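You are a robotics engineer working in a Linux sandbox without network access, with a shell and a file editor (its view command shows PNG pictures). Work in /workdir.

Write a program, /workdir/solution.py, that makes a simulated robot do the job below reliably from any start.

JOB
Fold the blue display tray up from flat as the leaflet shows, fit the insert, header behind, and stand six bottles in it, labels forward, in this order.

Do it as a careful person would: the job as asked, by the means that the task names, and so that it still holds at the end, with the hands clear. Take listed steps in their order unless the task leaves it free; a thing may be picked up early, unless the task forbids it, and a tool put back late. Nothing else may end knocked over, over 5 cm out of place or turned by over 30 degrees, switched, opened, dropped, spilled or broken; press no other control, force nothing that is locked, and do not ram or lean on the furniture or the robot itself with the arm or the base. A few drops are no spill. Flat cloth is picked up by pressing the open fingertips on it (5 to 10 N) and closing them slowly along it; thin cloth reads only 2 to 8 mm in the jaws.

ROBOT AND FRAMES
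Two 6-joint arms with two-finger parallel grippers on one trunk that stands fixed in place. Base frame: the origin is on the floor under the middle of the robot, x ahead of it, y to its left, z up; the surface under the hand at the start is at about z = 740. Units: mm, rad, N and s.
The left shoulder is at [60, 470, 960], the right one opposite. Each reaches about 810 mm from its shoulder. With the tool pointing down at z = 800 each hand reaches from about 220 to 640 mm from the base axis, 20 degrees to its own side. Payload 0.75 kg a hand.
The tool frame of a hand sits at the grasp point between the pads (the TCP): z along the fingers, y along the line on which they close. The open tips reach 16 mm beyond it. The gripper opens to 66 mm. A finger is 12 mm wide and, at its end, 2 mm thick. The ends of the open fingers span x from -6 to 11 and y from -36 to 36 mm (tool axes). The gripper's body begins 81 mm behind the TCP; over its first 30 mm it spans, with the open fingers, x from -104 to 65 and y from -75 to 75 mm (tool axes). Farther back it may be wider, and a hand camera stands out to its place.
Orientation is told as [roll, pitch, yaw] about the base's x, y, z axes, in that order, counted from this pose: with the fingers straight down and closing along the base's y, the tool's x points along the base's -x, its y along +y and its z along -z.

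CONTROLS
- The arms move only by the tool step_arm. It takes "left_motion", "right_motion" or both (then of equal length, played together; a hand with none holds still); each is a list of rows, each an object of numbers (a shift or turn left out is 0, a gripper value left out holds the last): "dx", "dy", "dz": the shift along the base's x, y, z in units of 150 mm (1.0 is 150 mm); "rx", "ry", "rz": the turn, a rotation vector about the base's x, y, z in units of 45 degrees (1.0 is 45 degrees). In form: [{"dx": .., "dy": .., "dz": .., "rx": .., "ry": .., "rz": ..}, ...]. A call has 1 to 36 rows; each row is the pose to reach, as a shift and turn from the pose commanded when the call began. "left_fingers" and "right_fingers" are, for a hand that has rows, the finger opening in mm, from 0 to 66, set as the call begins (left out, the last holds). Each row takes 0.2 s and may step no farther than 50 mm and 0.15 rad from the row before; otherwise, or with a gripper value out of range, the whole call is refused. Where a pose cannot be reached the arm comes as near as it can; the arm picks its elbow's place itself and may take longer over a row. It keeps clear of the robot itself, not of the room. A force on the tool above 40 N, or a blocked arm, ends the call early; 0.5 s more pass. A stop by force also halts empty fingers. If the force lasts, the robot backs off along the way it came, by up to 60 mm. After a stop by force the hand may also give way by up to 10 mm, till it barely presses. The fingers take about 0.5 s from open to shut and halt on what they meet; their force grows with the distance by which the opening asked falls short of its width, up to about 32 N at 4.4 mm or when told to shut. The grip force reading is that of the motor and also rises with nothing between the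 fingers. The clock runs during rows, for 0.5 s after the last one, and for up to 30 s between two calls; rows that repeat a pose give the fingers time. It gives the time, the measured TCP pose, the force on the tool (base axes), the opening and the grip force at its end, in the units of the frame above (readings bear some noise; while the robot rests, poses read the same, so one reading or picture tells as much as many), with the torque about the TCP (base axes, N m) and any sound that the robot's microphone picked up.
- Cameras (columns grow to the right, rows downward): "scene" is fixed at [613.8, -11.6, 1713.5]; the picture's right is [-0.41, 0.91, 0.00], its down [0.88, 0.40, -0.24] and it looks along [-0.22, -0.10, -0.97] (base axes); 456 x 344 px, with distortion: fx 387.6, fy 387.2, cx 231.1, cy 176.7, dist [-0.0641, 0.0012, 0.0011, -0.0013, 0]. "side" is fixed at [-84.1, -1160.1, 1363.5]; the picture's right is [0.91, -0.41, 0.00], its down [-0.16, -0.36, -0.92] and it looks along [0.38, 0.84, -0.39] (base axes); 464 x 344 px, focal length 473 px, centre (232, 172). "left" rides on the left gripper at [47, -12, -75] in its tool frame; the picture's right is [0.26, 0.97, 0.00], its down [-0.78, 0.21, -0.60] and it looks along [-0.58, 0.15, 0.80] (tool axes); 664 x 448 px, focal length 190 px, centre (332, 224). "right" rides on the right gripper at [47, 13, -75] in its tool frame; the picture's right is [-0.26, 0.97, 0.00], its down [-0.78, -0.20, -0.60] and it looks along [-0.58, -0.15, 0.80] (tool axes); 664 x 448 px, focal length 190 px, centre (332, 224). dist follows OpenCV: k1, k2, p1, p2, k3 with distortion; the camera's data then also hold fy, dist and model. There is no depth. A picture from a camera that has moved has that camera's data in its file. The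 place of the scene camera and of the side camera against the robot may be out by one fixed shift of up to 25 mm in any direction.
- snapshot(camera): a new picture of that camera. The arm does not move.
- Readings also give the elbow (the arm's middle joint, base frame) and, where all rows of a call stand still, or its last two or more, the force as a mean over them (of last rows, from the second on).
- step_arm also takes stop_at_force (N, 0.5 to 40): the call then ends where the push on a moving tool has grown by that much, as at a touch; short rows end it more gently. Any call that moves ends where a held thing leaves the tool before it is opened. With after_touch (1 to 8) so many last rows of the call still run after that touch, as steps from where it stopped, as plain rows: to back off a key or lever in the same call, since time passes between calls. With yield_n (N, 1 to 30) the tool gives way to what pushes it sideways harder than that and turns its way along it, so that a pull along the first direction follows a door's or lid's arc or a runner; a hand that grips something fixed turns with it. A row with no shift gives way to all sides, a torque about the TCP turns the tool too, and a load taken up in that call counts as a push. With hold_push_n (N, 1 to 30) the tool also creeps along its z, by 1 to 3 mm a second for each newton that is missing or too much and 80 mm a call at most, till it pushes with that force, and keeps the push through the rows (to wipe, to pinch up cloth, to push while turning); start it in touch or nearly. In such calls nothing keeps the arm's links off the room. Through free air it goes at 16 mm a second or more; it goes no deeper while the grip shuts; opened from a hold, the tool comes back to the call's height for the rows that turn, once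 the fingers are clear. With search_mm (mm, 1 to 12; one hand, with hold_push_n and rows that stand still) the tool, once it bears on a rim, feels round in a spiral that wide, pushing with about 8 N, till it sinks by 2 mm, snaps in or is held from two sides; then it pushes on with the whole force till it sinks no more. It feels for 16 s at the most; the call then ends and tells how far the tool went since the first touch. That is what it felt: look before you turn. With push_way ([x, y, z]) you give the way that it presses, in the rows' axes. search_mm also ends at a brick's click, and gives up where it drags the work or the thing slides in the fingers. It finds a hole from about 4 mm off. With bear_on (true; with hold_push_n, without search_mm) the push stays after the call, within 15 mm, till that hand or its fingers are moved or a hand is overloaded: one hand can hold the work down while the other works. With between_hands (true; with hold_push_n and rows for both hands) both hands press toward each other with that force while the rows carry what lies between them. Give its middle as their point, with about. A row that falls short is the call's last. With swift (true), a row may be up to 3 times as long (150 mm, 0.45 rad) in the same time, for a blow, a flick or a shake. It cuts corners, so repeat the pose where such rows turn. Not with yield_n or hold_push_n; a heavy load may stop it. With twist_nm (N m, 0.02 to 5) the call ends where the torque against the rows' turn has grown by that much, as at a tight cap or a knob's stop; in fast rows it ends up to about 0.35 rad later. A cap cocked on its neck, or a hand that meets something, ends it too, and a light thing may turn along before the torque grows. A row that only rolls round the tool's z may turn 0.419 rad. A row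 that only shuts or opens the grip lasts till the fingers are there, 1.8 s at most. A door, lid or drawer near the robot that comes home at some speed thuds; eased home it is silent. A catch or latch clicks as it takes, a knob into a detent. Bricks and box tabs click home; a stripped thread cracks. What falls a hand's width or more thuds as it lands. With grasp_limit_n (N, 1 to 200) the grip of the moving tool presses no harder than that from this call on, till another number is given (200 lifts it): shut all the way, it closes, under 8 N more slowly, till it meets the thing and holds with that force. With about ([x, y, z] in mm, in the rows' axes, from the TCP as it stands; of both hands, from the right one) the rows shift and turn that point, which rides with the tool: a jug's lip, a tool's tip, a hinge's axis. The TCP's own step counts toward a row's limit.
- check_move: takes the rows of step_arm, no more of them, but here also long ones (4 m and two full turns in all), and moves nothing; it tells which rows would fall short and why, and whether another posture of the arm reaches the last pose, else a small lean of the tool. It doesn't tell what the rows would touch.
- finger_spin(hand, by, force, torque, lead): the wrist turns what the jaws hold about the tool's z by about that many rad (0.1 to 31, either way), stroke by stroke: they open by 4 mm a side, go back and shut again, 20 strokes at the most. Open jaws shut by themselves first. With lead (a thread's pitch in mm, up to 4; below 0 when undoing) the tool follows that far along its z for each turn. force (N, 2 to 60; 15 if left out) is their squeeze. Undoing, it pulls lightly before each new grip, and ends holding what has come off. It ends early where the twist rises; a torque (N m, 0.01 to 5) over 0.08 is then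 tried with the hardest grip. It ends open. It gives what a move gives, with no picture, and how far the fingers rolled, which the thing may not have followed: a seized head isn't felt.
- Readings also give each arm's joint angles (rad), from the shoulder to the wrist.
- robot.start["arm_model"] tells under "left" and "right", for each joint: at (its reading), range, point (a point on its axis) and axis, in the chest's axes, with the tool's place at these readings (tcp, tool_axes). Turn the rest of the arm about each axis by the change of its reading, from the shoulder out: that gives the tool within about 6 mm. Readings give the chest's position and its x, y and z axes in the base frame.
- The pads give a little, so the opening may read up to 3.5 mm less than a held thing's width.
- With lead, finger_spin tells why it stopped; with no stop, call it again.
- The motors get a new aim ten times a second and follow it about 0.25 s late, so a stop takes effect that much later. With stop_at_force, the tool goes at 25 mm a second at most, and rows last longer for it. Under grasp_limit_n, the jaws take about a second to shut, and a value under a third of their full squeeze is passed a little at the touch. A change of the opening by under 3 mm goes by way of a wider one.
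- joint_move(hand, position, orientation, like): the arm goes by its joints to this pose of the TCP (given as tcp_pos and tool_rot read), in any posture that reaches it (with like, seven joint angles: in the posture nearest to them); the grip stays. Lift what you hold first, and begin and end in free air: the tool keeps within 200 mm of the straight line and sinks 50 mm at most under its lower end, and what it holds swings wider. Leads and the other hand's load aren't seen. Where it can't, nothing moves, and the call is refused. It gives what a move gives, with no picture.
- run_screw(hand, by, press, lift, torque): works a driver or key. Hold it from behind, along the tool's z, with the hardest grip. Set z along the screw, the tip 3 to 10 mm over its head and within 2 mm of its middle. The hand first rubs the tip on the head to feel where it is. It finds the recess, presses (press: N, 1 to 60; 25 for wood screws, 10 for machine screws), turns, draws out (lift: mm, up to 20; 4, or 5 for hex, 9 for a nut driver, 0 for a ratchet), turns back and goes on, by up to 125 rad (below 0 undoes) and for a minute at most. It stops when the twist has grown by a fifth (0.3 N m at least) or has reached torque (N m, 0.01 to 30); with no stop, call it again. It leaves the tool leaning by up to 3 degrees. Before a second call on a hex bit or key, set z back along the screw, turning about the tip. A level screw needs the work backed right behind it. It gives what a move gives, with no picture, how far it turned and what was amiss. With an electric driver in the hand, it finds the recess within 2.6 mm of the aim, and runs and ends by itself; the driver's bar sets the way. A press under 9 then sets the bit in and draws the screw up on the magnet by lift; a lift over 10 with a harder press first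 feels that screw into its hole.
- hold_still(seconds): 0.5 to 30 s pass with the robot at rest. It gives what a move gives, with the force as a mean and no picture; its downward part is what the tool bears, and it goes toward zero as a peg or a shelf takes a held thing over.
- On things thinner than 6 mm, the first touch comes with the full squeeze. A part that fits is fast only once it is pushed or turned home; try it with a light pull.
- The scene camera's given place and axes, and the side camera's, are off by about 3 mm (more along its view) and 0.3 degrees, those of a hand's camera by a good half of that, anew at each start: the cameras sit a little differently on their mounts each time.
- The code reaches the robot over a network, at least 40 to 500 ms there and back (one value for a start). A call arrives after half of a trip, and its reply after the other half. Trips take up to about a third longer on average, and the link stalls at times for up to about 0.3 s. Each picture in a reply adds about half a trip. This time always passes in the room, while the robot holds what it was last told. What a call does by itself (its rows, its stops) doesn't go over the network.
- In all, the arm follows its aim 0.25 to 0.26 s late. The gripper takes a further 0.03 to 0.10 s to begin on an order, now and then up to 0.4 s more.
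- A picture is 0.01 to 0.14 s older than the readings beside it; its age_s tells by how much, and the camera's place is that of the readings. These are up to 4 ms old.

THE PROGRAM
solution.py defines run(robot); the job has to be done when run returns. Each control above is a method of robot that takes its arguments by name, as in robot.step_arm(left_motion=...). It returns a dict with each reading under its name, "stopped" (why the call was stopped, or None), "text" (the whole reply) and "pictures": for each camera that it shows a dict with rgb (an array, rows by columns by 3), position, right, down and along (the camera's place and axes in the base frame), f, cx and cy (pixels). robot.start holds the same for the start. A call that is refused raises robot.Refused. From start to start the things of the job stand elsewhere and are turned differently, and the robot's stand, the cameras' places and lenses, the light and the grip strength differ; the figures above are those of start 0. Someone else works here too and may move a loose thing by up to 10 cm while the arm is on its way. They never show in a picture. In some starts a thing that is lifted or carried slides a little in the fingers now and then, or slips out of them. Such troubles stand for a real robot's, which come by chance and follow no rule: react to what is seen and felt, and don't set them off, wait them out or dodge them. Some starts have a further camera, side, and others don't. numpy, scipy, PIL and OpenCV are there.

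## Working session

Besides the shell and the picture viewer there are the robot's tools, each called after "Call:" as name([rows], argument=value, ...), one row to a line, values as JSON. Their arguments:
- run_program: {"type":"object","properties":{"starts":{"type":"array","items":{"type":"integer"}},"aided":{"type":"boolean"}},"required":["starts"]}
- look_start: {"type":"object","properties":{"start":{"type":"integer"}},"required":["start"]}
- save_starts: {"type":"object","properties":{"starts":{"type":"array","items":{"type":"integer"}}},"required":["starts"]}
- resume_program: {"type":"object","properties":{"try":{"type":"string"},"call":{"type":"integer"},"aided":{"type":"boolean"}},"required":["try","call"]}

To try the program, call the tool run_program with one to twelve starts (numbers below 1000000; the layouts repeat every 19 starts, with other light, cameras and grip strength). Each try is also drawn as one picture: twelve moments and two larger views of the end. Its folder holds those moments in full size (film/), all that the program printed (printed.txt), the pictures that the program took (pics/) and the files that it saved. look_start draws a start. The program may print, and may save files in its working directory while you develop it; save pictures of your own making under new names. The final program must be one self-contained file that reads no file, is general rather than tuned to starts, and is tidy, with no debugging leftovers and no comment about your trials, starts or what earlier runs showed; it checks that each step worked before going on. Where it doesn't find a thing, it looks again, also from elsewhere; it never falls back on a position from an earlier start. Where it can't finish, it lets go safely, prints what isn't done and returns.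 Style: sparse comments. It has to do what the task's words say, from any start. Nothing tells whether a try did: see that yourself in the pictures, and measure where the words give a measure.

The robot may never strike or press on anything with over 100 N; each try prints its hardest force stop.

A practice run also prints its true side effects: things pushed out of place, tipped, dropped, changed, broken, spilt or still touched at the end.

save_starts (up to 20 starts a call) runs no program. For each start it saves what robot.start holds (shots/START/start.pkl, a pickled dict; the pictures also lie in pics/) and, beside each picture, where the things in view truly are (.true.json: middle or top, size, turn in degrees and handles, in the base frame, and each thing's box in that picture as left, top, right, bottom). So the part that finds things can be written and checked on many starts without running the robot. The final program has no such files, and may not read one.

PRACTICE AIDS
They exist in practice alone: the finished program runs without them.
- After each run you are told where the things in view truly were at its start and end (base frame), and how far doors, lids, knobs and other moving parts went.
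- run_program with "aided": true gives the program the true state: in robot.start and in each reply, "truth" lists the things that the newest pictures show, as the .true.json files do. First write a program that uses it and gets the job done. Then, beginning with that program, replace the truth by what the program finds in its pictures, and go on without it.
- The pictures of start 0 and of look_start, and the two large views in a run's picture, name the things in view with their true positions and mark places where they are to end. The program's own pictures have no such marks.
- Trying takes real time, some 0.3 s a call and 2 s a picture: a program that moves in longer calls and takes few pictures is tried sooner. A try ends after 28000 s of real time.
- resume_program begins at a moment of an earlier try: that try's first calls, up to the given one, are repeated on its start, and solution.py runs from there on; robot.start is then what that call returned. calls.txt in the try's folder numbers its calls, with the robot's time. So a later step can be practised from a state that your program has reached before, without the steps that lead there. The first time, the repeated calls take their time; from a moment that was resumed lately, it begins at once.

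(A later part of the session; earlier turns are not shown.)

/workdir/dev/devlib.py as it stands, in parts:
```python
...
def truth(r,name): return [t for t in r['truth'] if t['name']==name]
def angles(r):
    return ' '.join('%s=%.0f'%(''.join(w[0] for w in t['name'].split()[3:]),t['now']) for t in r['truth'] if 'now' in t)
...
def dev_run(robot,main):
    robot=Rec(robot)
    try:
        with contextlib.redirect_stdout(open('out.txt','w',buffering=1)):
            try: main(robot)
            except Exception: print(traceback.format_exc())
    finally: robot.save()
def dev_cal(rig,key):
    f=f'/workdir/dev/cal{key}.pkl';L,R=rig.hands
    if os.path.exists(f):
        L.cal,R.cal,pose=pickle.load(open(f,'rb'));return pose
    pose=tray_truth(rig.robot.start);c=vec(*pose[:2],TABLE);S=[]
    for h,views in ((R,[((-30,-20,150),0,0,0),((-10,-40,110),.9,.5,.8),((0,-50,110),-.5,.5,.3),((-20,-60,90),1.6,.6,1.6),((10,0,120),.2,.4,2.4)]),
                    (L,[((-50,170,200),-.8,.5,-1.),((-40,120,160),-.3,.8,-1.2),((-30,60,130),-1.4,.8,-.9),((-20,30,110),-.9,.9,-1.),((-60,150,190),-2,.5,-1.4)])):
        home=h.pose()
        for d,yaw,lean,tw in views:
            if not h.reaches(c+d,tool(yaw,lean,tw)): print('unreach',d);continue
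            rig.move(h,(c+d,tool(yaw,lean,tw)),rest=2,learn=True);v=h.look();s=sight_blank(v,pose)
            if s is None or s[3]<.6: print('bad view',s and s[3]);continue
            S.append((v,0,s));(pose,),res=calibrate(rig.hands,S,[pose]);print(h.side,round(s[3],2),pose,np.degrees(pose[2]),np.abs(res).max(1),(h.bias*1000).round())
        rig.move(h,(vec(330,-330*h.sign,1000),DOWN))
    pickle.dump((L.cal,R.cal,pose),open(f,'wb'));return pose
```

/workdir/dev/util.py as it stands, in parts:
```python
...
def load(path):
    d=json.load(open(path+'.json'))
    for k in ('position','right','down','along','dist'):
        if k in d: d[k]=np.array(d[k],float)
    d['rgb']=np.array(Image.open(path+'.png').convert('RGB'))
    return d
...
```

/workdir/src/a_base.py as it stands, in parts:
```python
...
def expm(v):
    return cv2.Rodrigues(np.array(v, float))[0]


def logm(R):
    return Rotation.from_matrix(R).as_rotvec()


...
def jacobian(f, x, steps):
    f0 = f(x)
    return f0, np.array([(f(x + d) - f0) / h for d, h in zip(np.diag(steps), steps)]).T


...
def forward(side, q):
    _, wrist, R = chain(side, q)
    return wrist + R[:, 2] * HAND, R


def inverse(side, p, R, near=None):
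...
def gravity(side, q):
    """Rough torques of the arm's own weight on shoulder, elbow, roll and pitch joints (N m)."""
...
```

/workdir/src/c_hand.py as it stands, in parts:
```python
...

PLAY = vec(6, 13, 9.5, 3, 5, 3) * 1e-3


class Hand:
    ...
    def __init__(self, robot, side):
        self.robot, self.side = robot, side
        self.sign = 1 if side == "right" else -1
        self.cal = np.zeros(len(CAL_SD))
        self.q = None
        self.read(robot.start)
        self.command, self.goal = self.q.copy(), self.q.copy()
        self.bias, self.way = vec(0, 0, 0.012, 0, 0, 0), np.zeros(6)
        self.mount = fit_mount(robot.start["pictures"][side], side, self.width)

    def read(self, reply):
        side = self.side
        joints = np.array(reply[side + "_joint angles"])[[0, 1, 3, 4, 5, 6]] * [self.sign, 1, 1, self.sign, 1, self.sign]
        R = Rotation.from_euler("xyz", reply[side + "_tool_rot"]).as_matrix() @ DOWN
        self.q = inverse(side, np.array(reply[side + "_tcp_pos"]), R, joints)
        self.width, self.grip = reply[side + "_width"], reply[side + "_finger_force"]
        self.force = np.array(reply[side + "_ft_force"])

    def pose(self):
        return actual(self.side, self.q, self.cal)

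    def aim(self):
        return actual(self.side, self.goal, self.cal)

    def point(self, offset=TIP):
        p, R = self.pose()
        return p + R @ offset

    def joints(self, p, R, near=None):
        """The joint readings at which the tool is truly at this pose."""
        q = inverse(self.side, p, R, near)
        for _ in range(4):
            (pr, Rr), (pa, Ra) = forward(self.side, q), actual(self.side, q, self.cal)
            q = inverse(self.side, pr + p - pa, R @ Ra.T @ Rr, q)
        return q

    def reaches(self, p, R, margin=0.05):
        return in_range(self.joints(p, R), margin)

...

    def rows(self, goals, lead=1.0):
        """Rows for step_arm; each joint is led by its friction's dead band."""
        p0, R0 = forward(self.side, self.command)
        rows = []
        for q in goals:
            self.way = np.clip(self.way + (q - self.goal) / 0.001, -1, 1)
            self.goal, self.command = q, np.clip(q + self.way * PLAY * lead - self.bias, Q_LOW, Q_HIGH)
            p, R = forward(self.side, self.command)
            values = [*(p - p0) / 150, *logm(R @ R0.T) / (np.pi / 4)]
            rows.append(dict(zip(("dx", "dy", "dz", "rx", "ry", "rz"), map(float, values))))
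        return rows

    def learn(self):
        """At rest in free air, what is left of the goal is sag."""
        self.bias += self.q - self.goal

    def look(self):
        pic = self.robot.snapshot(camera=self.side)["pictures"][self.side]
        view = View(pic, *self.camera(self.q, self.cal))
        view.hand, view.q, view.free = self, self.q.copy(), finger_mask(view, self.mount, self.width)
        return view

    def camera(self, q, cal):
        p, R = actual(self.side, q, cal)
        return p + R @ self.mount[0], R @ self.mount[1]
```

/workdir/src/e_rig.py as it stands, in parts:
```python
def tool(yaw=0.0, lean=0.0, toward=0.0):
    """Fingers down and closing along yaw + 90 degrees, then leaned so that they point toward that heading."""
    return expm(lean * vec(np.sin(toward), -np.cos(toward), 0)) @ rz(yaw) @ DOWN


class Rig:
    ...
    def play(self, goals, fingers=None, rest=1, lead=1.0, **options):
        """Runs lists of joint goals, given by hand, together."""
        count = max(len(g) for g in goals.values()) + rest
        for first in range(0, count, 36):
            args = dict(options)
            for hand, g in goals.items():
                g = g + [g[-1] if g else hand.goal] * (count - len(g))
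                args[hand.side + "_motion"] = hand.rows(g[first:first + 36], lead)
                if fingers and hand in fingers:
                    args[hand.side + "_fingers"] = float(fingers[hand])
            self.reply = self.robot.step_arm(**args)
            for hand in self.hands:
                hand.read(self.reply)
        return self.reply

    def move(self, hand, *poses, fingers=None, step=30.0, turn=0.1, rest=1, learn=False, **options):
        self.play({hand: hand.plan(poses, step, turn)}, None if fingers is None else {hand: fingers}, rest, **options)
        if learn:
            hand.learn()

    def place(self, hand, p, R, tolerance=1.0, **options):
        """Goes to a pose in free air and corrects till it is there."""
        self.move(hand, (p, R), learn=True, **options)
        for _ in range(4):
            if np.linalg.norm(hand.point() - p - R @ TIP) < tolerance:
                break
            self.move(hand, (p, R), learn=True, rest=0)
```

Call:
run_program(starts=[3], aided=true)

```text
start 3: the program ran to its end; ended at 74 s after 50 calls; force stops 1, the hardest at 45 N; side effects: none; picture: runs/005_start3/film.png
truly, at the start (base frame, mm): blue display tray middle [487.0, -71.0, 741.0], turned -87.0 degrees; white display insert middle [516.0, -433.0, 802.0], turned 2.0 degrees; syrup bottle middle [324.0, 217.0, 788.0], turned -32.0 degrees; syrup bottle middle [388.0, 225.0, 788.0], turned -173.0 degrees; syrup bottle middle [580.0, 168.0, 788.0], turned -96.0 degrees; syrup bottle middle [357.0, 319.0, 788.0], turned 163.0 degrees; syrup bottle middle [515.0, 201.0, 788.0], turned -149.0 degrees; syrup bottle middle [532.0, 288.0, 788.0], turned 38.0 degrees; blue display tray front wall middle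 [404.0, -74.0, 741.0], turned to -0.0 degrees (shut 90.0, open 0.0); blue display tray left front ear middle [401.0, 39.0, 741.0], turned to -0.0 degrees (shut 90.0, open 0.0); blue display tray right front ear middle [411.0, -188.0, 741.0], turned to 0.0 degrees (shut 90.0, open 0.0); blue display tray left inner wall middle [479.0, 95.0, 741.0], turned to -0.0 degrees (shut 90.0, open 0.0); blue display tray left outer wall middle [481.0, 44.0, 741.0], turned to 0.0 degrees (shut 90.0, open 0.0); blue display tray left wall top middle [480.0, 70.0, 741.0], turned to -0.0 degrees (shut 90.0, open 0.0); blue display tray right outer wall middle [492.0, -185.0, 741.0], turned to 0.0 degrees (shut 90.0, open 0.0); blue display tray right wall top middle [493.0, -211.0, 741.0], turned to -0.0 degrees (shut 90.0, open 0.0)
truly, at the end (base frame, mm): blue display tray middle [487.0, -71.0, 741.0], turned -87.0 degrees; white display insert middle [516.0, -433.0, 802.0], turned 2.0 degrees; syrup bottle middle [324.0, 217.0, 788.0], turned -32.0 degrees; syrup bottle middle [388.0, 225.0, 788.0], turned -173.0 degrees; syrup bottle middle [580.0, 168.0, 788.0], turned -96.0 degrees; syrup bottle middle [357.0, 319.0, 788.0], turned 163.0 degrees; syrup bottle middle [515.0, 201.0, 788.0], turned -149.0 degrees; syrup bottle middle [532.0, 288.0, 788.0], turned 38.0 degrees; blue display tray right front ear middle [411.0, -188.0, 741.0], turned to 0.0 degrees (shut 90.0, open 0.0); blue display tray front wall middle [404.0, -74.0, 741.0], turned to -0.0 degrees (shut 90.0, open 0.0); blue display tray right outer wall middle [492.0, -185.0, 741.0], turned to 0.0 degrees (shut 90.0, open 0.0); blue display tray right wall top middle [493.0, -211.0, 741.0], turned to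 -0.0 degrees (shut 90.0, open 0.0); blue display tray right inner wall middle [494.0, -236.0, 741.0], turned to -0.0 degrees (shut 90.0, open 0.0); blue display tray left front ear middle [401.0, 39.0, 741.0], turned to -0.0 degrees (shut 90.0, open 0.0); blue display tray right back ear middle [572.0, -181.0, 741.0], turned to 0.0 degrees (shut 90.0, open 0.0); blue display tray back wall middle [569.0, -67.0, 741.0], turned to -0.0 degrees (shut 90.0, open 0.0)
truly, parts that move: blue display tray front wall turns from 90 (shut) to 0 (open) degrees: -0 at the start, -0 to -0 on the way, -0 at the end; blue display tray left front ear turns from 90 (shut) to 0 (open) degrees: -0 at the start, -0 to -0 on the way, -0 at the end; blue display tray right front ear turns from 90 (shut) to 0 (open) degrees: 0 at the start, 0 to 0 on the way, 0 at the end; blue display tray left inner wall turns from 90 (shut) to 0 (open) degrees: -0 at the start, -0 to -0 on the way, -0 at the end; blue display tray left outer wall turns from 90 (shut) to 0 (open) degrees: 0 at the start, 0 to 0 on the way, 0 at the end; blue display tray left wall top turns from 90 (shut) to 0 (open) degrees: -0 at the start, -0 to -0 on the way, -0 at the end; blue display tray right outer wall turns from 90 (shut) to 0 (open) degrees: 0 at the start, 0 to 0 on the way, 0 at the end; blue display tray right wall top turns from 90 (shut) to 0 (open) degrees: -0 at the start, -0 to -0 on the way, -0 at the end
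```

```bash
cd /workdir; cut -c1-260 runs/005_start3/out.txt
```

```text
right 0.99 [490.4 -68.8  -1.6] -89.1156014273479 [0.] [ -3.   2.  21.  12. -23.  -2.]
right 0.99 [490.4 -66.9  -1.5] -87.42419344241658 [0.3 0.3] [-16.   3.   5.  63.  20. -62.]
right 1.0 [489.6 -67.1  -1.5] -87.16086419897368 [0.3 0.4 0.3] [  5.  -3.  22. -22.  -3.  18.]
right 1.0 [489.8 -66.7  -1.5] -87.1289869853006 [0.5 0.4 0.5 0.3] [ -7.  14. -14.  -7.  47.  17.]
unreach (10, 0, 120)
left 0.99 [488.1 -65.6  -1.5] -86.90446542155028 [0.5 0.4 0.5 0.3 0.1] [ 10.   5.  12. -19.  -2.  15.]
left 0.99 [488.3 -65.9  -1.5] -86.92328845848013 [0.5 0.4 0.5 0.3 0.2 0.2] [  3.   7.  19. -20.  -4.  17.]
left 1.01 [487.2 -65.4  -1.5] -86.75766684113152 [0.5 0.4 0.5 0.3 0.4 0.3 0.3] [   9.   19.   -6. -130.   15.  131.]
left 1.0 [487.6 -65.8  -1.5] -86.80519075052418 [0.5 0.4 0.5 0.3 0.4 0.6 0.5 0.3] [  10.   15.    7. -132.    5.  136.]
left 0.99 [487.6 -65.6  -1.5] -86.82291003206251 [0.5 0.4 0.5 0.3 0.5 0.6 0.5 0.4 0.6] [ 12.  17. -10. -20.  33.  12.]
tool z in [  0.   0. 100.] placed [-1.4 -0.4  7.1] [-18.   0.  27.  25. -10. -32.]
   5 [-1.6 -0.3  7.2] [-0.7 -0.9 -0.3] [ 3. -7.  4. -1.  6.  4.]
   2 [-0.4  0.7  7.1] [-0.6 -0.2  1.2] [  3. -15.   4.  -2.   7.   6.]
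   -1 [-0.5  1.   5.2] [-0.2 -0.5  1.8] [  4. -18.   5.  -3.   7.   7.]
   -4 [-0.6  0.6  1.8] [-1.3 -2.5  1.2] [  3. -17.   5.  -3.   8.   6.]
   -8 [-0.9  0.1  0.2] [-5.7 -6.4 10.5] [  3. -22.   2.  -3.  20.   6.]
   -14 [-0.6  0.2  0.1] [-12.5 -13.6  25.7] [  2. -36.   1.  -2.  38.   3.]
tool z in [47.9 -0.  87.8] placed [1.2 1.1 9.5] [ -0.   4.  12. -68. -26.  59.]
   5 [ 4.   1.3 10.9] [-0.5  0.7  0.3] [ -1. -13.  -3.  25.   8. -27.]
   2 [ 4.7  2.  10.2] [-0.8 -1.4  2.7] [ -1. -20.  -2.  32.   7. -36.]
   -1 [4.5 0.5 6.1] [-2.1 -0.4  1.9] [ -2. -18.  -1.  40.   8. -42.]
   -4 [4.5 0.3 4.1] [-0.6 -0.8  1.9] [ -2. -22.   0.  52.   7. -54.]
   -8 [5.4 1.6 2.7] [-9.  -8.7 16.4] [ -3. -28.   4.  11.  10. -13.]
   !! 47 stopped in row 2 (right hand): the force on the tool passed its limit at 45 N (the readings are from after the stop); the commanded pose is now the measured one ['stops so far: 1, the hardest at 45 N', 'stopped in row 2 (right hand): the force on the 
   -14 [5.  2.7 2.8] [-1.   0.2  3.4] [  1. -49.   7.  74.   4. -74.]
   !! 48 None ['stops so far: 1, the hardest at 45 N']
   !! 49 None ['stops so far: 1, the hardest at 45 N']
Traceback (most recent call last):
  File "<string>", line 27, in dev_run
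  File "solution.py", line 12, in main
    rig.place(R,P+[0,0,10]-Rr@TIP,Rr);print('tool z in',Rr.T@[0,0,-1]*100,'placed',R.point()-P,(R.bias*1000).round())
    ~~~~~~~~~^^^^^^^^^^^^^^^^^^^^^^^^
  File "<string>", line 434, in place
  File "<string>", line 428, in move
  File "<string>", line 422, in play
  File "<string>", line 10, in g
Refused: row 1 steps farther than a row can; nothing moved
```

```bash
cd /workdir; python3 - <<'E'
s=open('src/c_hand.py').read()
s=s.replace('''PLAY = vec(6, 13, 9.5, 3, 5, 3) * 1e-3
''','''PLAY = vec(6, 13, 9.5, 3, 5, 3) * 1e-3
SAG = vec(0, 0, 0, 0) * 1e-3
''')
s=s.replace('''        self.command, self.goal = self.q.copy(), self.q.copy()
        self.bias, self.way = vec(0, 0, 0.012, 0, 0, 0), np.zeros(6)
''','''        self.command, self.goal = forward(side, self.q), self.q.copy()
        self.shift, self.way = np.zeros(3), np.zeros(6)
''')
a=s.index('    def rows(');b=s.index('    def look(')
s=s[:a]+'''    def rows(self, goals, lead=1.0):
        """Rows for step_arm; each joint is led by its sag and by its friction's dead band."""
        (p0, R0), rows = self.command, []
        for q in goals:
            self.way = np.clip(self.way + (q - self.goal) / 0.001, -1, 1)
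            self.goal, led = q, q + self.way * PLAY * lead
            led[1:5] -= SAG * gravity(self.side, q)
            p, R = forward(self.side, np.clip(led, Q_LOW, Q_HIGH))
            self.command = p + self.shift, R
            values = [*(p + self.shift - p0) / 150, *logm(R @ R0.T) / (np.pi / 4)]
            rows.append(dict(zip(("dx", "dy", "dz", "rx", "ry", "rz"), map(float, values))))
        return rows

    def learn(self, focus=TIP):
        """Takes what the hand, at rest in free air, still lacks of its goal as a lasting offset."""
        p, R = self.aim()
        lack = p + R @ focus - self.point(focus)
        self.shift, self.goal = self.shift + lack, self.joints(p - lack, R, self.goal)

    def resync(self):
        """After a stop the command is the measured pose."""
        self.command, self.goal, self.way = forward(self.side, self.q), self.q.copy(), np.zeros(6)

'''+s[b:]
open('src/c_hand.py','w').write(s)
s=open('dev/devlib.py').read()
s=s.replace("(h.bias*1000).round()","h.shift")
open('dev/devlib.py','w').write(s)
E
cat > solution.py <<'E'
exec(open('/workdir/dev/devlib.py').read())
def run(robot): dev_run(robot,main)
def main(robot):
    rig=Rig(robot);L,R=rig.hands;rng=np.random.default_rng(1);D=[]
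    for h in (R,L):
        o=L if h is R else R
        rig.move(o,(vec(300,-450*o.sign,1000),DOWN),step=25)
        for k in range(12):
            while True:
                p=vec(rng.uniform(300,480),rng.uniform(-250,0)*h.sign,rng.uniform(890,930));Rr=tool(rng.uniform(-1,1.5)*h.sign,rng.uniform(0,.8),rng.uniform(0,1.6)*h.sign)
                if h.reaches(p,Rr,.1): break
            for j in range(4):
                pp=p+(rng.normal(0,8,3) if j else 0)
                rig.move(h,(pp,Rr),step=25,turn=.09,rest=1);D.append((h.side,j,h.goal.copy(),h.way.copy(),h.command,h.q.copy()))
    pickle.dump(D,open('D.pkl','wb'))
E
```

```text
(no output)
```

Call:
run_program(starts=[3,8,16], aided=true)

```text
start 3: the program ran to its end; ended at 149 s after 98 calls; force stops 0; side effects: none; picture: runs/006_start3/film.png
truly, at the start (base frame, mm): blue display tray middle [487.0, -71.0, 741.0], turned -87.0 degrees; white display insert middle [516.0, -433.0, 802.0], turned 2.0 degrees; syrup bottle middle [324.0, 217.0, 788.0], turned -32.0 degrees; syrup bottle middle [388.0, 225.0, 788.0], turned -173.0 degrees; syrup bottle middle [580.0, 168.0, 788.0], turned -96.0 degrees; syrup bottle middle [357.0, 319.0, 788.0], turned 163.0 degrees; syrup bottle middle [515.0, 201.0, 788.0], turned -149.0 degrees; syrup bottle middle [532.0, 288.0, 788.0], turned 38.0 degrees; blue display tray front wall middle [404.0, -74.0, 741.0], turned to -0.0 degrees (shut 90.0, open 0.0); blue display tray left front ear middle [401.0, 39.0, 741.0], turned to -0.0 degrees (shut 90.0, open 0.0); blue display tray right front ear middle [411.0, -188.0, 741.0], turned to 0.0 degrees (shut 90.0, open 0.0); blue display tray left inner wall middle [479.0, 95.0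, 741.0], turned to -0.0 degrees (shut 90.0, open 0.0); blue display tray left outer wall middle [481.0, 44.0, 741.0], turned to 0.0 degrees (shut 90.0, open 0.0); blue display tray left wall top middle [480.0, 70.0, 741.0], turned to -0.0 degrees (shut 90.0, open 0.0); blue display tray right outer wall middle [492.0, -185.0, 741.0], turned to 0.0 degrees (shut 90.0, open 0.0); blue display tray right wall top middle [493.0, -211.0, 741.0], turned to -0.0 degrees (shut 90.0, open 0.0)
truly, at the end (base frame, mm): blue display tray middle [487.0, -71.0, 741.0], turned -87.0 degrees; white display insert middle [516.0, -433.0, 802.0], turned 2.0 degrees; syrup bottle middle [324.0, 217.0, 788.0], turned -32.0 degrees; syrup bottle middle [388.0, 225.0, 788.0], turned -173.0 degrees; syrup bottle middle [580.0, 168.0, 788.0], turned -96.0 degrees; syrup bottle middle [357.0, 319.0, 788.0], turned 163.0 degrees; syrup bottle middle [515.0, 201.0, 788.0], turned -149.0 degrees; syrup bottle middle [532.0, 288.0, 788.0], turned 38.0 degrees; blue display tray left front ear middle [401.0, 39.0, 741.0], turned to -0.0 degrees (shut 90.0, open 0.0); blue display tray left inner wall middle [479.0, 95.0, 741.0], turned to -0.0 degrees (shut 90.0, open 0.0); blue display tray left wall top middle [480.0, 70.0, 741.0], turned to -0.0 degrees (shut 90.0, open 0.0); blue display tray left outer wall middle [481.0, 44.0, 741.0], turned to 0.0 degrees (shut 90.0, open 0.0); blue display tray left back ear middle [562.0, 47.0, 741.0], turned to 0.0 degrees (shut 90.0, open 0.0); blue display tray front wall middle [404.0, -74.0, 741.0], turned to -0.0 degrees (shut 90.0, open 0.0); blue display tray back wall middle [569.0, -67.0, 741.0], turned to -0.0 degrees (shut 90.0, open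 0.0); blue display tray right front ear middle [411.0, -188.0, 741.0], turned to 0.0 degrees (shut 90.0, open 0.0)
truly, parts that move: blue display tray front wall turns from 90 (shut) to 0 (open) degrees: -0 at the start, -0 to -0 on the way, -0 at the end; blue display tray left front ear turns from 90 (shut) to 0 (open) degrees: -0 at the start, -0 to -0 on the way, -0 at the end; blue display tray right front ear turns from 90 (shut) to 0 (open) degrees: 0 at the start, 0 to 0 on the way, 0 at the end; blue display tray left inner wall turns from 90 (shut) to 0 (open) degrees: -0 at the start, -0 to -0 on the way, -0 at the end; blue display tray left outer wall turns from 90 (shut) to 0 (open) degrees: 0 at the start, 0 to 0 on the way, 0 at the end; blue display tray left wall top turns from 90 (shut) to 0 (open) degrees: -0 at the start, -0 to -0 on the way, -0 at the end; blue display tray right outer wall turns from 90 (shut) to 0 (open) degrees: 0 at the start, 0 to 0 on the way, 0 at the end; blue display tray right wall top turns from 90 (shut) to 0 (open) degrees: -0 at the start, -0 to -0 on the way, -0 at the end

start 8: the program ran to its end; ended at 158 s after 98 calls; force stops 0; side effects: none; picture: runs/006_start8/film.png
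truly, at the start (base frame, mm): blue display tray middle [431.0, -119.0, 741.0], turned -96.0 degrees; white display insert middle [450.0, -433.0, 802.0], turned -112.0 degrees; syrup bottle middle [298.0, 90.0, 788.0], turned -77.0 degrees; syrup bottle middle [361.0, 284.0, 788.0], turned -139.0 degrees; syrup bottle middle [366.0, 184.0, 788.0], turned -61.0 degrees; syrup bottle middle [434.0, 257.0, 788.0], turned -177.0 degrees; syrup bottle middle [602.0, 107.0, 788.0], turned -98.0 degrees; syrup bottle middle [527.0, 156.0, 788.0], turned -150.0 degrees; blue display tray front wall middle [349.0, -111.0, 741.0], turned to -0.0 degrees (shut 90.0, open 0.0); blue display tray left front ear middle [362.0, 2.0, 741.0], turned to -0.0 degrees (shut 90.0, open 0.0); blue display tray right front ear middle [339.0, -225.0, 741.0], turned to 0.0 degrees (shut 90.0, open 0.0); blue display tray left outer wall middle [442.0, -6.0, 741.0], turned to 0.0 degrees (shut 90.0, open 0.0); blue display tray right outer wall middle [419.0, -233.0, 741.0], turned to 0.0 degrees (shut 90.0, open 0.0); blue display tray left wall top middle [445.0, 20.0, 741.0], turned to -0.0 degrees (shut 90.0, open 0.0); blue display tray right wall top middle [416.0, -259.0, 741.0], turned to -0.0 degrees (shut 90.0, open 0.0); blue display tray back wall middle [512.0, -128.0, 741.0], turned to -0.0 degrees (shut 90.0, open 0.0)
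truly, at the end (base frame, mm): blue display tray middle [431.0, -119.0, 741.0], turned -96.0 degrees; white display insert middle [450.0, -433.0, 802.0], turned -112.0 degrees; syrup bottle middle [298.0, 90.0, 788.0], turned -77.0 degrees; syrup bottle middle [361.0, 284.0, 788.0], turned -139.0 degrees; syrup bottle middle [366.0, 184.0, 788.0], turned -61.0 degrees; syrup bottle middle [434.0, 257.0, 788.0], turned -177.0 degrees; syrup bottle middle [602.0, 107.0, 788.0], turned -98.0 degrees; syrup bottle middle [527.0, 156.0, 788.0], turned -150.0 degrees; blue display tray left inner wall middle [447.0, 45.0, 741.0], turned to -0.0 degrees (shut 90.0, open 0.0); blue display tray left wall top middle [445.0, 20.0, 741.0], turned to -0.0 degrees (shut 90.0, open 0.0); blue display tray left front ear middle [362.0, 2.0, 741.0], turned to -0.0 degrees (shut 90.0, open 0.0); blue display tray left outer wall middle [442.0, -6.0, 741.0], turned to 0.0 degrees (shut 90.0, open 0.0); blue display tray left back ear middle [522.0, -14.0, 741.0], turned to 0.0 degrees (shut 90.0, open 0.0); blue display tray front wall middle [349.0, -111.0, 741.0], turned to -0.0 degrees (shut 90.0, open 0.0); blue display tray back wall middle [512.0, -128.0, 741.0], turned to -0.0 degrees (shut 90.0, open 0.0); blue display tray right inner wall middle [414.0, -284.0, 741.0], turned to -0.0 degrees (shut 90.0, open 0.0)
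truly, parts that move: blue display tray front wall turns from 90 (shut) to 0 (open) degrees: -0 at the start, -0 to -0 on the way, -0 at the end; blue display tray left front ear turns from 90 (shut) to 0 (open) degrees: -0 at the start, -0 to -0 on the way, -0 at the end; blue display tray right front ear turns from 90 (shut) to 0 (open) degrees: 0 at the start, 0 to 0 on the way, 0 at the end; blue display tray left outer wall turns from 90 (shut) to 0 (open) degrees: 0 at the start, 0 to 0 on the way, 0 at the end; blue display tray right outer wall turns from 90 (shut) to 0 (open) degrees: 0 at the start, 0 to 0 on the way, 0 at the end; blue display tray left wall top turns from 90 (shut) to 0 (open) degrees: -0 at the start, -0 to -0 on the way, -0 at the end; blue display tray right wall top turns from 90 (shut) to 0 (open) degrees: -0 at the start, -0 to -0 on the way, -0 at the end; blue display tray back wall turns from 90 (shut) to 0 (open) degrees: -0 at the start, -0 to -0 on the way, -0 at the end

start 16: the program ran to its end; ended at 155 s after 98 calls; force stops 0; side effects: none; picture: runs/006_start16/film.png
truly, at the start (base frame, mm): blue display tray middle [386.0, -89.0, 741.0], turned -63.0 degrees; white display insert middle [519.0, -393.0, 802.0], turned 1.0 degrees; syrup bottle middle [334.0, 193.0, 788.0], turned -135.0 degrees; syrup bottle middle [281.0, 299.0, 788.0], turned 177.0 degrees; syrup bottle middle [402.0, 213.0, 788.0], turned -86.0 degrees; syrup bottle middle [401.0, 314.0, 788.0], turned 137.0 degrees; syrup bottle middle [514.0, 203.0, 788.0], turned -143.0 degrees; syrup bottle middle [507.0, 274.0, 788.0], turned -151.0 degrees; blue display tray right outer wall middle [437.0, -192.0, 741.0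], turned to 0.0 degrees (shut 90.0, open 0.0); blue display tray front wall middle [312.0, -126.0, 741.0], turned to -0.0 degrees (shut 90.0, open 0.0); blue display tray back wall middle [459.0, -53.0, 741.0], turned to -0.0 degrees (shut 90.0, open 0.0); blue display tray right wall top middle [448.0, -215.0, 741.0], turned to -0.0 degrees (shut 90.0, open 0.0); blue display tray right front ear middle [365.0, -227.0, 741.0], turned to 0.0 degrees (shut 90.0, open 0.0); blue display tray right back ear middle [508.0, -155.0, 741.0], turned to 0.0 degrees (shut 90.0, open 0.0); blue display tray right inner wall middle [460.0, -238.0, 741.0], turned to -0.0 degrees (shut 90.0, open 0.0); blue display tray left outer wall middle [334.0, 13.0, 741.0], turned to 0.0 degrees (shut 90.0, open 0.0)
truly, at the end (base frame, mm): blue display tray middle [386.0, -89.0, 741.0], turned -63.0 degrees; white display insert middle [519.0, -393.0, 802.0], turned 1.0 degrees; syrup bottle middle [334.0, 193.0, 788.0], turned -135.0 degrees; syrup bottle middle [281.0, 299.0, 788.0], turned 177.0 degrees; syrup bottle middle [402.0, 213.0, 788.0], turned -86.0 degrees; syrup bottle middle [401.0, 314.0, 788.0], turned 137.0 degrees; syrup bottle middle [514.0, 203.0, 788.0], turned -143.0 degrees; syrup bottle middle [507.0, 274.0, 788.0], turned -151.0 degrees; blue display tray left back ear middle [407.0, 48.0, 741.0], turned to 0.0 degrees (shut 90.0, open 0.0); blue display tray left inner wall middle [311.0, 59.0, 741.0], turned to -0.0 degrees (shut 90.0, open 0.0); blue display tray left wall top middle [323.0, 36.0, 741.0], turned to -0.0 degrees (shut 90.0, open 0.0); blue display tray left outer wall middle [334.0, 13.0, 741.0], turned to 0.0 degrees (shut 90.0, open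 0.0); blue display tray back wall middle [459.0, -53.0, 741.0], turned to -0.0 degrees (shut 90.0, open 0.0); blue display tray left front ear middle [263.0, -24.0, 741.0], turned to -0.0 degrees (shut 90.0, open 0.0); blue display tray front wall middle [312.0, -126.0, 741.0], turned to -0.0 degrees (shut 90.0, open 0.0); leaflet middle [695.0, 80.0, 873.0], turned -100.0 degrees
truly, parts that move: blue display tray right outer wall turns from 90 (shut) to 0 (open) degrees: 0 at the start, 0 to 0 on the way, 0 at the end; blue display tray front wall turns from 90 (shut) to 0 (open) degrees: -0 at the start, -0 to -0 on the way, -0 at the end; blue display tray back wall turns from 90 (shut) to 0 (open) degrees: -0 at the start, -0 to -0 on the way, -0 at the end; blue display tray right wall top turns from 90 (shut) to 0 (open) degrees: -0 at the start, -0 to -0 on the way, -0 at the end; blue display tray right front ear turns from 90 (shut) to 0 (open) degrees: 0 at the start, 0 to 0 on the way, 0 at the end; blue display tray right back ear turns from 90 (shut) to 0 (open) degrees: 0 at the start, 0 to 0 on the way, 0 at the end; blue display tray right inner wall turns from 90 (shut) to 0 (open) degrees: -0 at the start, -0 to -0 on the way, -0 at the end; blue display tray left outer wall turns from 90 (shut) to 0 (open) degrees: 0 at the start, 0 to 0 on the way, 0 at the end
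```

```bash
cd /workdir; cat runs/006_start*/out.txt | head; cat > dev/an12.py <<'E'
exec(open('/workdir/dev/devlib.py').read())
for s in (3,8,16):
  D=pickle.load(open(f'runs/006_start{s}/D.pkl','rb'))
  for side in('right','left'):
    A=[];b=[];js=[];E=[]
    for sd,j,g,way,cmd,q in D:
        if sd!=side: continue
        _,J=jacobian(lambda q:forward(side,q)[0],g,[1e-5]*6);gr=gravity(side,g)
        A.append(np.c_[J[:,:5]*way[:5],J[:,1:5]*gr]/1000);b.append(forward(side,q)[0]-forward(side,g)[0]);js.append(j)
        E.append(np.degrees(logm(forward(side,q)[1]@forward(side,g)[1].T)))
    A,b,js=np.array(A),np.array(b),np.array(js)
    x=np.linalg.lstsq(A.reshape(-1,9),b.ravel(),rcond=None)[0];r=A@x-b
    print(s,side,'play',PLAY[:5]*1000-x[:5],'sag',x[5:],'raw',np.sqrt((b**2).mean(0)),'res',np.sqrt((r[js==0]**2).mean(0)),np.sqrt((r[js>0]**2).mean(0)),'rot',np.std(E,0))
E
python3 dev/an12.py
```

```text
3 right play [ 3.9 10.2  8.2  2.9  1.3] sag [ 0.4  1.2 18.2 53.1] raw [2.9 3.2 4.6] res [1.3 1.  2.9] [1.2 1.4 3.2] rot [0.4 0.9 0.4]
3 left play [ 3.8 11.8  7.6 -0.1  1.2] sag [ 1.2  0.8 13.8 22.7] raw [1.9 2.4 5.8] res [0.8 0.8 1.9] [1.  1.3 2. ] rot [0.4 0.5 0.3]
8 right play [ 3.5 11.2  6.7  0.2  0.7] sag [ 0.7 -0.1 18.6 51.7] raw [2.1 1.7 4. ] res [1.1 0.8 1.7] [1.  1.1 2.4] rot [0.3 0.9 0.4]
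8 left play [ 3.8 11.2  9.1 -0.1  1.3] sag [ 0.7  1.4 32.8 43.4] raw [2.6 3.1 5.1] res [0.7 1.  2.3] [0.9 1.2 2.4] rot [0.5 0.5 0.3]
16 right play [ 3.  11.1  8.5  3.3  2. ] sag [ 0.7 -0.3  1.3 48. ] raw [2. 2. 4.] res [1.  1.4 2.3] [0.9 1.6 2.8] rot [0.3 0.9 0.4]
16 left play [ 3.9 11.4  8.7  0.4  1.6] sag [ 0.8  1.6 28.6 41. ] raw [3.  3.  5.5] res [0.7 1.1 2.1] [1.  1.3 2.2] rot [0.5 0.4 0.3]
```

```bash
cd /workdir; cat > dev/an13.py <<'E'
exec(open('/workdir/dev/devlib.py').read())
D=pickle.load(open(f'runs/006_start8/D.pkl','rb'));pg=None
for sd,j,g,way,cmd,q in D[:28]:
    qc=inverse(sd,*cmd,g)
    print(j,'dg',((g-pg)*1000).round().astype(int) if j else (g*100).round().astype(int),'e',((q-qc)*1000).round().astype(int),'grav',gravity(sd,g),'pos',forward(sd,q)[0]-forward(sd,g)[0]);pg=g
E
python3 dev/an13.py
```

```text
0 dg [ 97  64 118  -8 108 -37] e [ -4   5 -14  31  31 -20] grav [8.9 4.  0.1 0.2] pos [-0.1 -0.2 -3.8]
1 dg [ 12   3 -15  -3  13  12] e [-10   5 -10  27  24 -27] grav [9.  4.  0.1 0.2] pos [-2.3 -0.6 -5.4]
2 dg [-15  -1  -3   4   3 -17] e [ -7  20 -12  29  24 -20] grav [9.  4.1 0.1 0.2] pos [ 0.7 -2.  -5.6]
3 dg [ 11 -14  54  -5 -38  16] e [-14  33 -24  37  26 -31] grav [8.9 4.  0.1 0.2] pos [-1.8 -0.8 -7.4]
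0 dg [ 61  17 190  15  90 102] e [  8   7  -6 -12   4  11] grav [ 6.   3.6 -0.1  0.1] pos [-0.2 -0.9  1.4]
1 dg [ 26   0 -30  -9  27  34] e [  3   4  11 -13   2  13] grav [ 6.1  3.7 -0.1  0.1] pos [-2.3  0.   2.4]
2 dg [-26 -74 138  13 -60 -40] e [ 6  2 -3 -5  3  9] grav [ 5.5  3.6 -0.1  0.1] pos [-0.9 -1.   2.3]
3 dg [   9   66 -103   -6   36   17] e [ -3 -19  16  -6  -1   2] grav [ 6.   3.6 -0.1  0.1] pos [-2.4 -1.6  0.3]
0 dg [124  27 188 -91  90 126] e [ -5 -18  15  10  -9 -19] grav [ 6.5  3.5  0.4 -0.1] pos [-1.9 -0.7 -0.2]
1 dg [ -1 -40  56 -10 -11  15] e [  3   1   1  10 -10 -27] grav [ 6.2  3.5  0.4 -0.1] pos [-3.   0.3  0.8]
2 dg [ -9  26 -12 -11 -15   8] e [  0 -21  18  10 -17 -21] grav [ 6.4  3.5  0.4 -0.1] pos [-0.   0.  -0.3]
3 dg [  6  -4 -12  12  14 -14] e [ -5   8  12   3 -10 -17] grav [ 6.4  3.5  0.4 -0.1] pos [-1.5  0.6  0.9]
0 dg [ 80  39 169  42  60 -54] e [ -3  -4   8  29  18 -28] grav [ 7.5  3.8 -0.2  0.3] pos [-2.4 -1.9 -4.4]
1 dg [ 20   6   6  -7 -18  21] e [-14  -4  -3  41  18 -43] grav [ 7.5  3.8 -0.2  0.3] pos [-2.8 -2.3 -6.5]
2 dg [-46 -21  -9  13  44 -43] e [ -9  21   2  32  24 -24] grav [ 7.4  3.9 -0.2  0.3] pos [ 0.2 -2.7 -2.3]
3 dg [  9  -2  40  17 -39 -16] e [-12  21 -15  27  32 -24] grav [ 7.4  3.8 -0.2  0.3] pos [-2.9 -0.5 -3. ]
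0 dg [107  28 169 -18 100   7] e [-13  11   6  28   5 -34] grav [6.8 3.8 0.1 0.1] pos [-1.3 -0.8  0.9]
1 dg [  3  36  -7  -4 -28   9] e [-15 -14  11  26   8 -31] grav [7.  3.7 0.1 0.1] pos [-0.6 -1.7 -1. ]
2 dg [  4  -4 -33   4  37  -4] e [-16  11   8  24  10 -25] grav [7.  3.8 0.1 0.1] pos [-1.1 -2.7  0.4]
3 dg [ 14 -28  26  -2   4  14] e [-16   9  -8  29  10 -40] grav [6.9 3.8 0.1 0.1] pos [-1.4 -3.5  0.1]
0 dg [ 99  54 134 -39  85  -2] e [ -4  -7   5  45  14 -40] grav [8.5 4.1 0.2 0.3] pos [-0.9 -1.7 -4.5]
1 dg [-18 -22  72  -9 -52   5] e [ -6  22  -9  47  10 -46] grav [8.4 4.1 0.2 0.3] pos [-1.  -3.  -7.9]
2 dg [  12   57 -114   14   57  -16] e [-12  -7  14  40   1 -36] grav [8.7 4.1 0.2 0.3] pos [-4.2 -1.5 -7.7]
3 dg [ 10 -28  18  -1  13   7] e [-15  25 -18  48  13 -47] grav [8.6 4.1 0.2 0.3] pos [-2.3 -1.7 -7.6]
0 dg [ 98  20 194 -34  79 154] e [  9   3   6 -12  -1   1] grav [6.1 3.5 0.2 0.1] pos [-1.8 -2.4  0.3]
1 dg [  3  20  16 -13 -33  21] e [  5 -19   4 -17   9  13] grav [6.1 3.4 0.2 0.1] pos [-3.5 -2.4 -0.8]
2 dg [-17 -40 -14  23  46 -45] e [10  7  6 -6 11  9] grav [6.  3.6 0.2 0.1] pos [-1.2 -0.5  3.3]
3 dg [ 24  14 -31   0  23  19] e [  7 -17  13 -16   7  10] grav [6.1 3.6 0.2 0.1] pos [-3.6 -0.4  0.8]
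```

```bash
cd /workdir; cat > dev/an12.py <<'E'
exec(open('/workdir/dev/devlib.py').read())
for s in (3,8,16):
  D=pickle.load(open(f'runs/006_start{s}/D.pkl','rb'));st=pickle.load(open(f'shots/{s}/start.pkl','rb'))
  for side in('right','left'):
    Rr=Rotation.from_euler('xyz',st[side+'_tool_rot']).as_matrix()@DOWN
    d=[x for x in D if x[0]==side]
    def res(x,raw=False):
        out=[]
        for sd,j,g,way,cmd,q in d:
            qc=inverse(sd,cmd[0]+x[:3],cmd[1]@Rr.T@DOWN@expm(x[3:6]/1000),g);qq=qc-way*x[6:12]/1000
            qq[1:5]+=x[12:16]*gravity(sd,g)/1000
            (p1,R1),(p2,R2)=forward(sd,qq),forward(sd,q)
            out.append((q-qq)*1000 if raw else np.r_[p2-p1,logm(R2@R1.T)*200])
        return np.array(out)
    r=least_squares(lambda x:np.r_[res(x).ravel(),x[3:6]*.3],np.zeros(16));x=r.x
    print(s,side,'off',x[:6],'play',x[6:12],'sag',x[12:],'res',res(x).std(0),res(x,True).std(0))
print([pickle.load(open(f'shots/{s}/start.pkl','rb'))['left_tool_rot'] for s in range(0,19,2)])
E
python3 dev/an12.py
```

```text
3 right off [-0.5 -0.8  9.8 -0.4 -0.1 -4.8] play [ 4.  11.3  8.   2.4  1.2  4.3] sag [ 2.9  1.4 15.1 12. ] res [1.1 0.9 1.4 0.5 0.5 0.5] [2.5 3.4 4.8 3.4 4.2 4.8]
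3 left off [ 1.7 -1.2  6.6  0.2 -0.5  4.2] play [ 4.1 12.1  7.6  1.5  2.   4.5] sag [ 2.3  3.2 10.  -0.4] res [0.8 1.1 1.3 0.5 0.6 0.5] [2.6 5.3 7.3 4.1 5.6 4.5]
8 right off [ 0.8  1.3  9.2 -2.  -2.6 -3.9] play [ 3.7 12.   6.6  1.4  0.5  4.4] sag [ 2.4  2.2 15.7 15.6] res [0.9 0.9 1.  0.5 0.5 0.6] [2.4 4.  5.9 3.6 4.3 4.2]
8 left off [ 0.8 -0.3  7.4 -2.   0.4  3.9] play [ 4.3 11.7  9.   1.8  1.6  5.1] sag [ 2.3  3.  12.7  4.8] res [0.7 0.8 1.3 0.6 0.6 0.5] [2.4 4.7 7.1 3.5 5.4 4.5]
16 right off [ 1.3  1.2 11.2 -1.1 -0.2 -5.2] play [ 2.9 11.9  8.3  3.   1.4  4. ] sag [ 2.7  2.2 13.5  7. ] res [0.8 1.1 1.1 0.5 0.4 0.6] [2.5 3.7 4.8 3.7 3.2 5.4]
16 left off [ 0.5 -0.6  6.9 -0.5 -0.9  2.5] play [ 4.2 11.9  8.6  1.8  2.   4.7] sag [ 2.3  3.1 16.1  4. ] res [0.7 1.1 1.2 0.5 0.5 0.5] [2.6 4.  5.4 4.  4.2 4.9]
[[0.018, 0.012, -0.003], [0.017, 0.013, -0.005], [0.014, 0.012, -0.004], [0.019, 0.012, -0.005], [0.016, 0.016, -0.003], [0.01, 0.017, -0.002], [0.019, 0.012, -0.004], [0.012, 0.017, -0.005], [0.007, 0.019, -0.003], [0.014, 0.016, -0.002]]
```

```bash
cd /workdir; python3 - <<'E'
s=open('src/c_hand.py').read()
s=s.replace("PLAY = vec(6, 13, 9.5, 3, 5, 3)","PLAY = vec(3.6, 11.3, 7.6, 2, 1.5, 4)").replace("SAG = vec(0, 0, 0, 0)","SAG = vec(2.4, 2.5, 14, 7)")
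s=s.replace('''        self.command, self.goal = forward(side, self.q), self.q.copy()
''','''        p, R = forward(side, self.q - np.r_[0, SAG * gravity(side, self.q), 0])
        self.command, self.goal = (p, DOWN if np.linalg.norm(logm(R @ DOWN.T)) < 0.04 else R), self.q.copy()
''')
s=s.replace("self.command, self.goal, self.way = forward(self.side, self.q), self.q.copy(), np.zeros(6)","self.command, self.goal, self.way = forward(self.side, self.q), self.q.copy(), np.zeros(6)")
open('src/c_hand.py','w').write(s)
s=open('src/e_rig.py').read()
s=s.replace('''                hand.read(self.reply)
''','''                hand.read(self.reply)
            if self.reply["stopped"]:
                for hand in goals:
                    hand.resync()
                break
''').replace("step=30.0, turn=0.1,","step=25.0, turn=0.09,")
open('src/e_rig.py','w').write(s)
E
cat >> dev/devlib.py <<'E'
class Fr:
    def __init__(s,pose): s.R=rz(pose[2]);s.o=vec(*pose[:2],TABLE);s.yaw=pose[2]
    def w(s,*v): return s.o+s.R@vec(*v)
    def l(s,p): return s.R.T@(p-s.o)
def show(rig,cam,tag=''):
    r=rig.robot.snapshot(camera=cam);t=truth(r,'blue display tray')
    print('   pic',len(rig.robot.log)-1,tag,angles(r),t and (t[0]['centre'],t[0]['yaw'],t[0]['tilt']))
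E
cat > solution.py <<'E'
exec(open('/workdir/dev/devlib.py').read())
def run(robot): dev_run(robot,main)
def main(robot):
    rig=Rig(robot);L,R=rig.hands
    pose=dev_cal(rig,3);F=Fr(pose)
    rig.move(L,(vec(330,330,1000),DOWN))
    P=vec(340,-200,TABLE)
    rig.move(R,(P+[0,0,120],DOWN),fingers=0)
    for yaw,lean,tw in ((.5,.5,.5),(.5,1.0,.5),(.5,.4,.5+np.pi),(-.5,.5,-.5+np.pi/2),(-.5,.9,-.5+np.pi/2),(2.0,.9,2-np.pi/2)):
        Rr=tool(yaw,lean,tw)
        rig.move(R,(P+[0,0,40]-Rr@TIP,Rr),learn=True)
        rig.place(R,P+[0,0,10]-Rr@TIP,Rr);print('down in tool',Rr.T@[0,0,-1]*100,'placed',R.point()-P,R.shift)
        for z in (4,1,-2,-5):
            rig.move(R,(P+[0,0,z]-Rr@TIP,Rr));print('  ',z,R.point()-P,R.force)
        rig.move(R,(P+[0,0,40]-Rr@TIP,Rr))
    Rl=tool(-.9,.75,-1.0);p=F.w(-60,0,0)
    rig.move(L,(p+[0,0,190],Rl),fingers=0);rig.place(L,p+[0,0,12]-Rl@TIP,Rl);rig.move(L,(p+[0,0,-3]-Rl@TIP,Rl));print('L',F.l(L.point()),L.force)
    hd=F.yaw+np.pi/2
    for lean in (.2,.6,.9):
        Rr=tool(hd+np.pi/2,lean,hd);tip=TIP+[0,20,0]
        rig.move(R,(F.w(40,-120,40)-Rr@tip,Rr),fingers=40,learn=True)
        rig.place(R,F.w(40,-114,8)-Rr@tip,Rr)
        for y,z in ((-114,-3),(-108,-3),(-102,-3),(-97,-3),(-97,2),(-96,7),(-94,12),(-92,18)):
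            rig.move(R,(F.w(40,y,z)-Rr@tip,Rr),step=3);print(lean,y,z,F.l(R.point(tip)),R.force,angles(rig.reply)[:30])
            if z in (7,18) or y==-97 and z<0: show(rig,'right')
        rig.move(R,(F.w(40,-125,30)-Rr@tip,Rr));show(rig,'right','released')
E
```

```text
(no output)
```

Call:
run_program(starts=[3], aided=true)

```text
start 3: the program ran to its end; ended at 19 s after 15 calls; force stops 1, the hardest at 49 N; side effects: none; picture: runs/007_start3/film.png
truly, at the start (base frame, mm): blue display tray middle [487.0, -71.0, 741.0], turned -87.0 degrees; white display insert middle [516.0, -433.0, 802.0], turned 2.0 degrees; syrup bottle middle [324.0, 217.0, 788.0], turned -32.0 degrees; syrup bottle middle [388.0, 225.0, 788.0], turned -173.0 degrees; syrup bottle middle [580.0, 168.0, 788.0], turned -96.0 degrees; syrup bottle middle [357.0, 319.0, 788.0], turned 163.0 degrees; syrup bottle middle [515.0, 201.0, 788.0], turned -149.0 degrees; syrup bottle middle [532.0, 288.0, 788.0], turned 38.0 degrees; blue display tray front wall middle [404.0, -74.0, 741.0], turned to -0.0 degrees (shut 90.0, open 0.0); blue display tray left front ear middle [401.0, 39.0, 741.0], turned to -0.0 degrees (shut 90.0, open 0.0); blue display tray right front ear middle [411.0, -188.0, 741.0], turned to 0.0 degrees (shut 90.0, open 0.0); blue display tray left inner wall middle [479.0, 95.0, 741.0], turned to -0.0 degrees (shut 90.0, open 0.0); blue display tray left outer wall middle [481.0, 44.0, 741.0], turned to 0.0 degrees (shut 90.0, open 0.0); blue display tray left wall top middle [480.0, 70.0, 741.0], turned to -0.0 degrees (shut 90.0, open 0.0); blue display tray right outer wall middle [492.0, -185.0, 741.0], turned to 0.0 degrees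 (shut 90.0, open 0.0); blue display tray right wall top middle [493.0, -211.0, 741.0], turned to -0.0 degrees (shut 90.0, open 0.0)
truly, at the end (base frame, mm): blue display tray middle [487.0, -71.0, 741.0], turned -87.0 degrees; white display insert middle [516.0, -433.0, 802.0], turned 2.0 degrees; syrup bottle middle [324.0, 217.0, 788.0], turned -32.0 degrees; syrup bottle middle [388.0, 225.0, 788.0], turned -173.0 degrees; syrup bottle middle [580.0, 168.0, 788.0], turned -96.0 degrees; syrup bottle middle [357.0, 319.0, 788.0], turned 163.0 degrees; syrup bottle middle [515.0, 201.0, 788.0], turned -149.0 degrees; syrup bottle middle [532.0, 288.0, 788.0], turned 38.0 degrees; blue display tray right front ear middle [411.0, -188.0, 741.0], turned to 0.0 degrees (shut 90.0, open 0.0); blue display tray front wall middle [404.0, -74.0, 741.0], turned to -0.0 degrees (shut 90.0, open 0.0); blue display tray right wall top middle [493.0, -211.0, 741.0], turned to -0.0 degrees (shut 90.0, open 0.0); blue display tray right outer wall middle [492.0, -185.0, 741.0], turned to 0.0 degrees (shut 90.0, open 0.0); blue display tray right inner wall middle [494.0, -236.0, 741.0], turned to -0.0 degrees (shut 90.0, open 0.0); blue display tray right back ear middle [572.0, -181.0, 741.0], turned to 0.0 degrees (shut 90.0, open 0.0); blue display tray left front ear middle [401.0, 39.0, 741.0], turned to -0.0 degrees (shut 90.0, open 0.0); blue display tray back wall middle [569.0, -67.0, 741.0], turned to -0.0 degrees (shut 90.0, open 0.0)
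truly, parts that move: blue display tray front wall turns from 90 (shut) to 0 (open) degrees: -0 at the start, -0 to -0 on the way, -0 at the end; blue display tray left front ear turns from 90 (shut) to 0 (open) degrees: -0 at the start, -0 to -0 on the way, -0 at the end; blue display tray right front ear turns from 90 (shut) to 0 (open) degrees: 0 at the start, 0 to 0 on the way, 0 at the end; blue display tray left inner wall turns from 90 (shut) to 0 (open) degrees: -0 at the start, -0 to -0 on the way, -0 at the end; blue display tray left outer wall turns from 90 (shut) to 0 (open) degrees: 0 at the start, 0 to 0 on the way, 0 at the end; blue display tray left wall top turns from 90 (shut) to 0 (open) degrees: -0 at the start, -0 to -0 on the way, -0 at the end; blue display tray right outer wall turns from 90 (shut) to 0 (open) degrees: 0 at the start, 0 to 0 on the way, 0 at the end; blue display tray right wall top turns from 90 (shut) to 0 (open) degrees: -0 at the start, -0 to -0 on the way, -0 at the end
```

```bash
cd /workdir; cut -c1-200 $(ls -d runs/*/ | tail -1)out.txt
```

```text
down in tool [47.9 -0.  87.8] placed [0.2 0.2 9.9] [-2.2 -1.5  0.8]
   4 [-1.8 -2.3  2.5] [ 1.  -1.9  3.9]
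   1 [-1.5 -2.1  2.3] [-11.2 -12.9  19.4]
   -2 [-1.2 -2.   2.3] [-17.6 -18.5  31.1]
   !! 12 stopped in row 2 (right hand): the force on the tool passed its limit at 49 N (the readings are from after the stop); the commanded pose is now the measured one ['stops so far: 1, the hardest
   -5 [-3.2  1.2  2.7] [-0.2  2.3  1.7]
   !! 13 None ['stops so far: 1, the hardest at 49 N']
   !! 14 None ['stops so far: 1, the hardest at 49 N']
Traceback (most recent call last):
  File "<string>", line 27, in dev_run
  File "solution.py", line 12, in main
    rig.place(R,P+[0,0,10]-Rr@TIP,Rr);print('down in tool',Rr.T@[0,0,-1]*100,'placed',R.point()-P,R.shift)
    ~~~~~~~~~^^^^^^^^^^^^^^^^^^^^^^^^
  File "<string>", line 447, in place
  File "<string>", line 441, in move
  File "<string>", line 431, in play
  File "<string>", line 10, in g
Refused: row 1 steps farther than a row can; nothing moved
```

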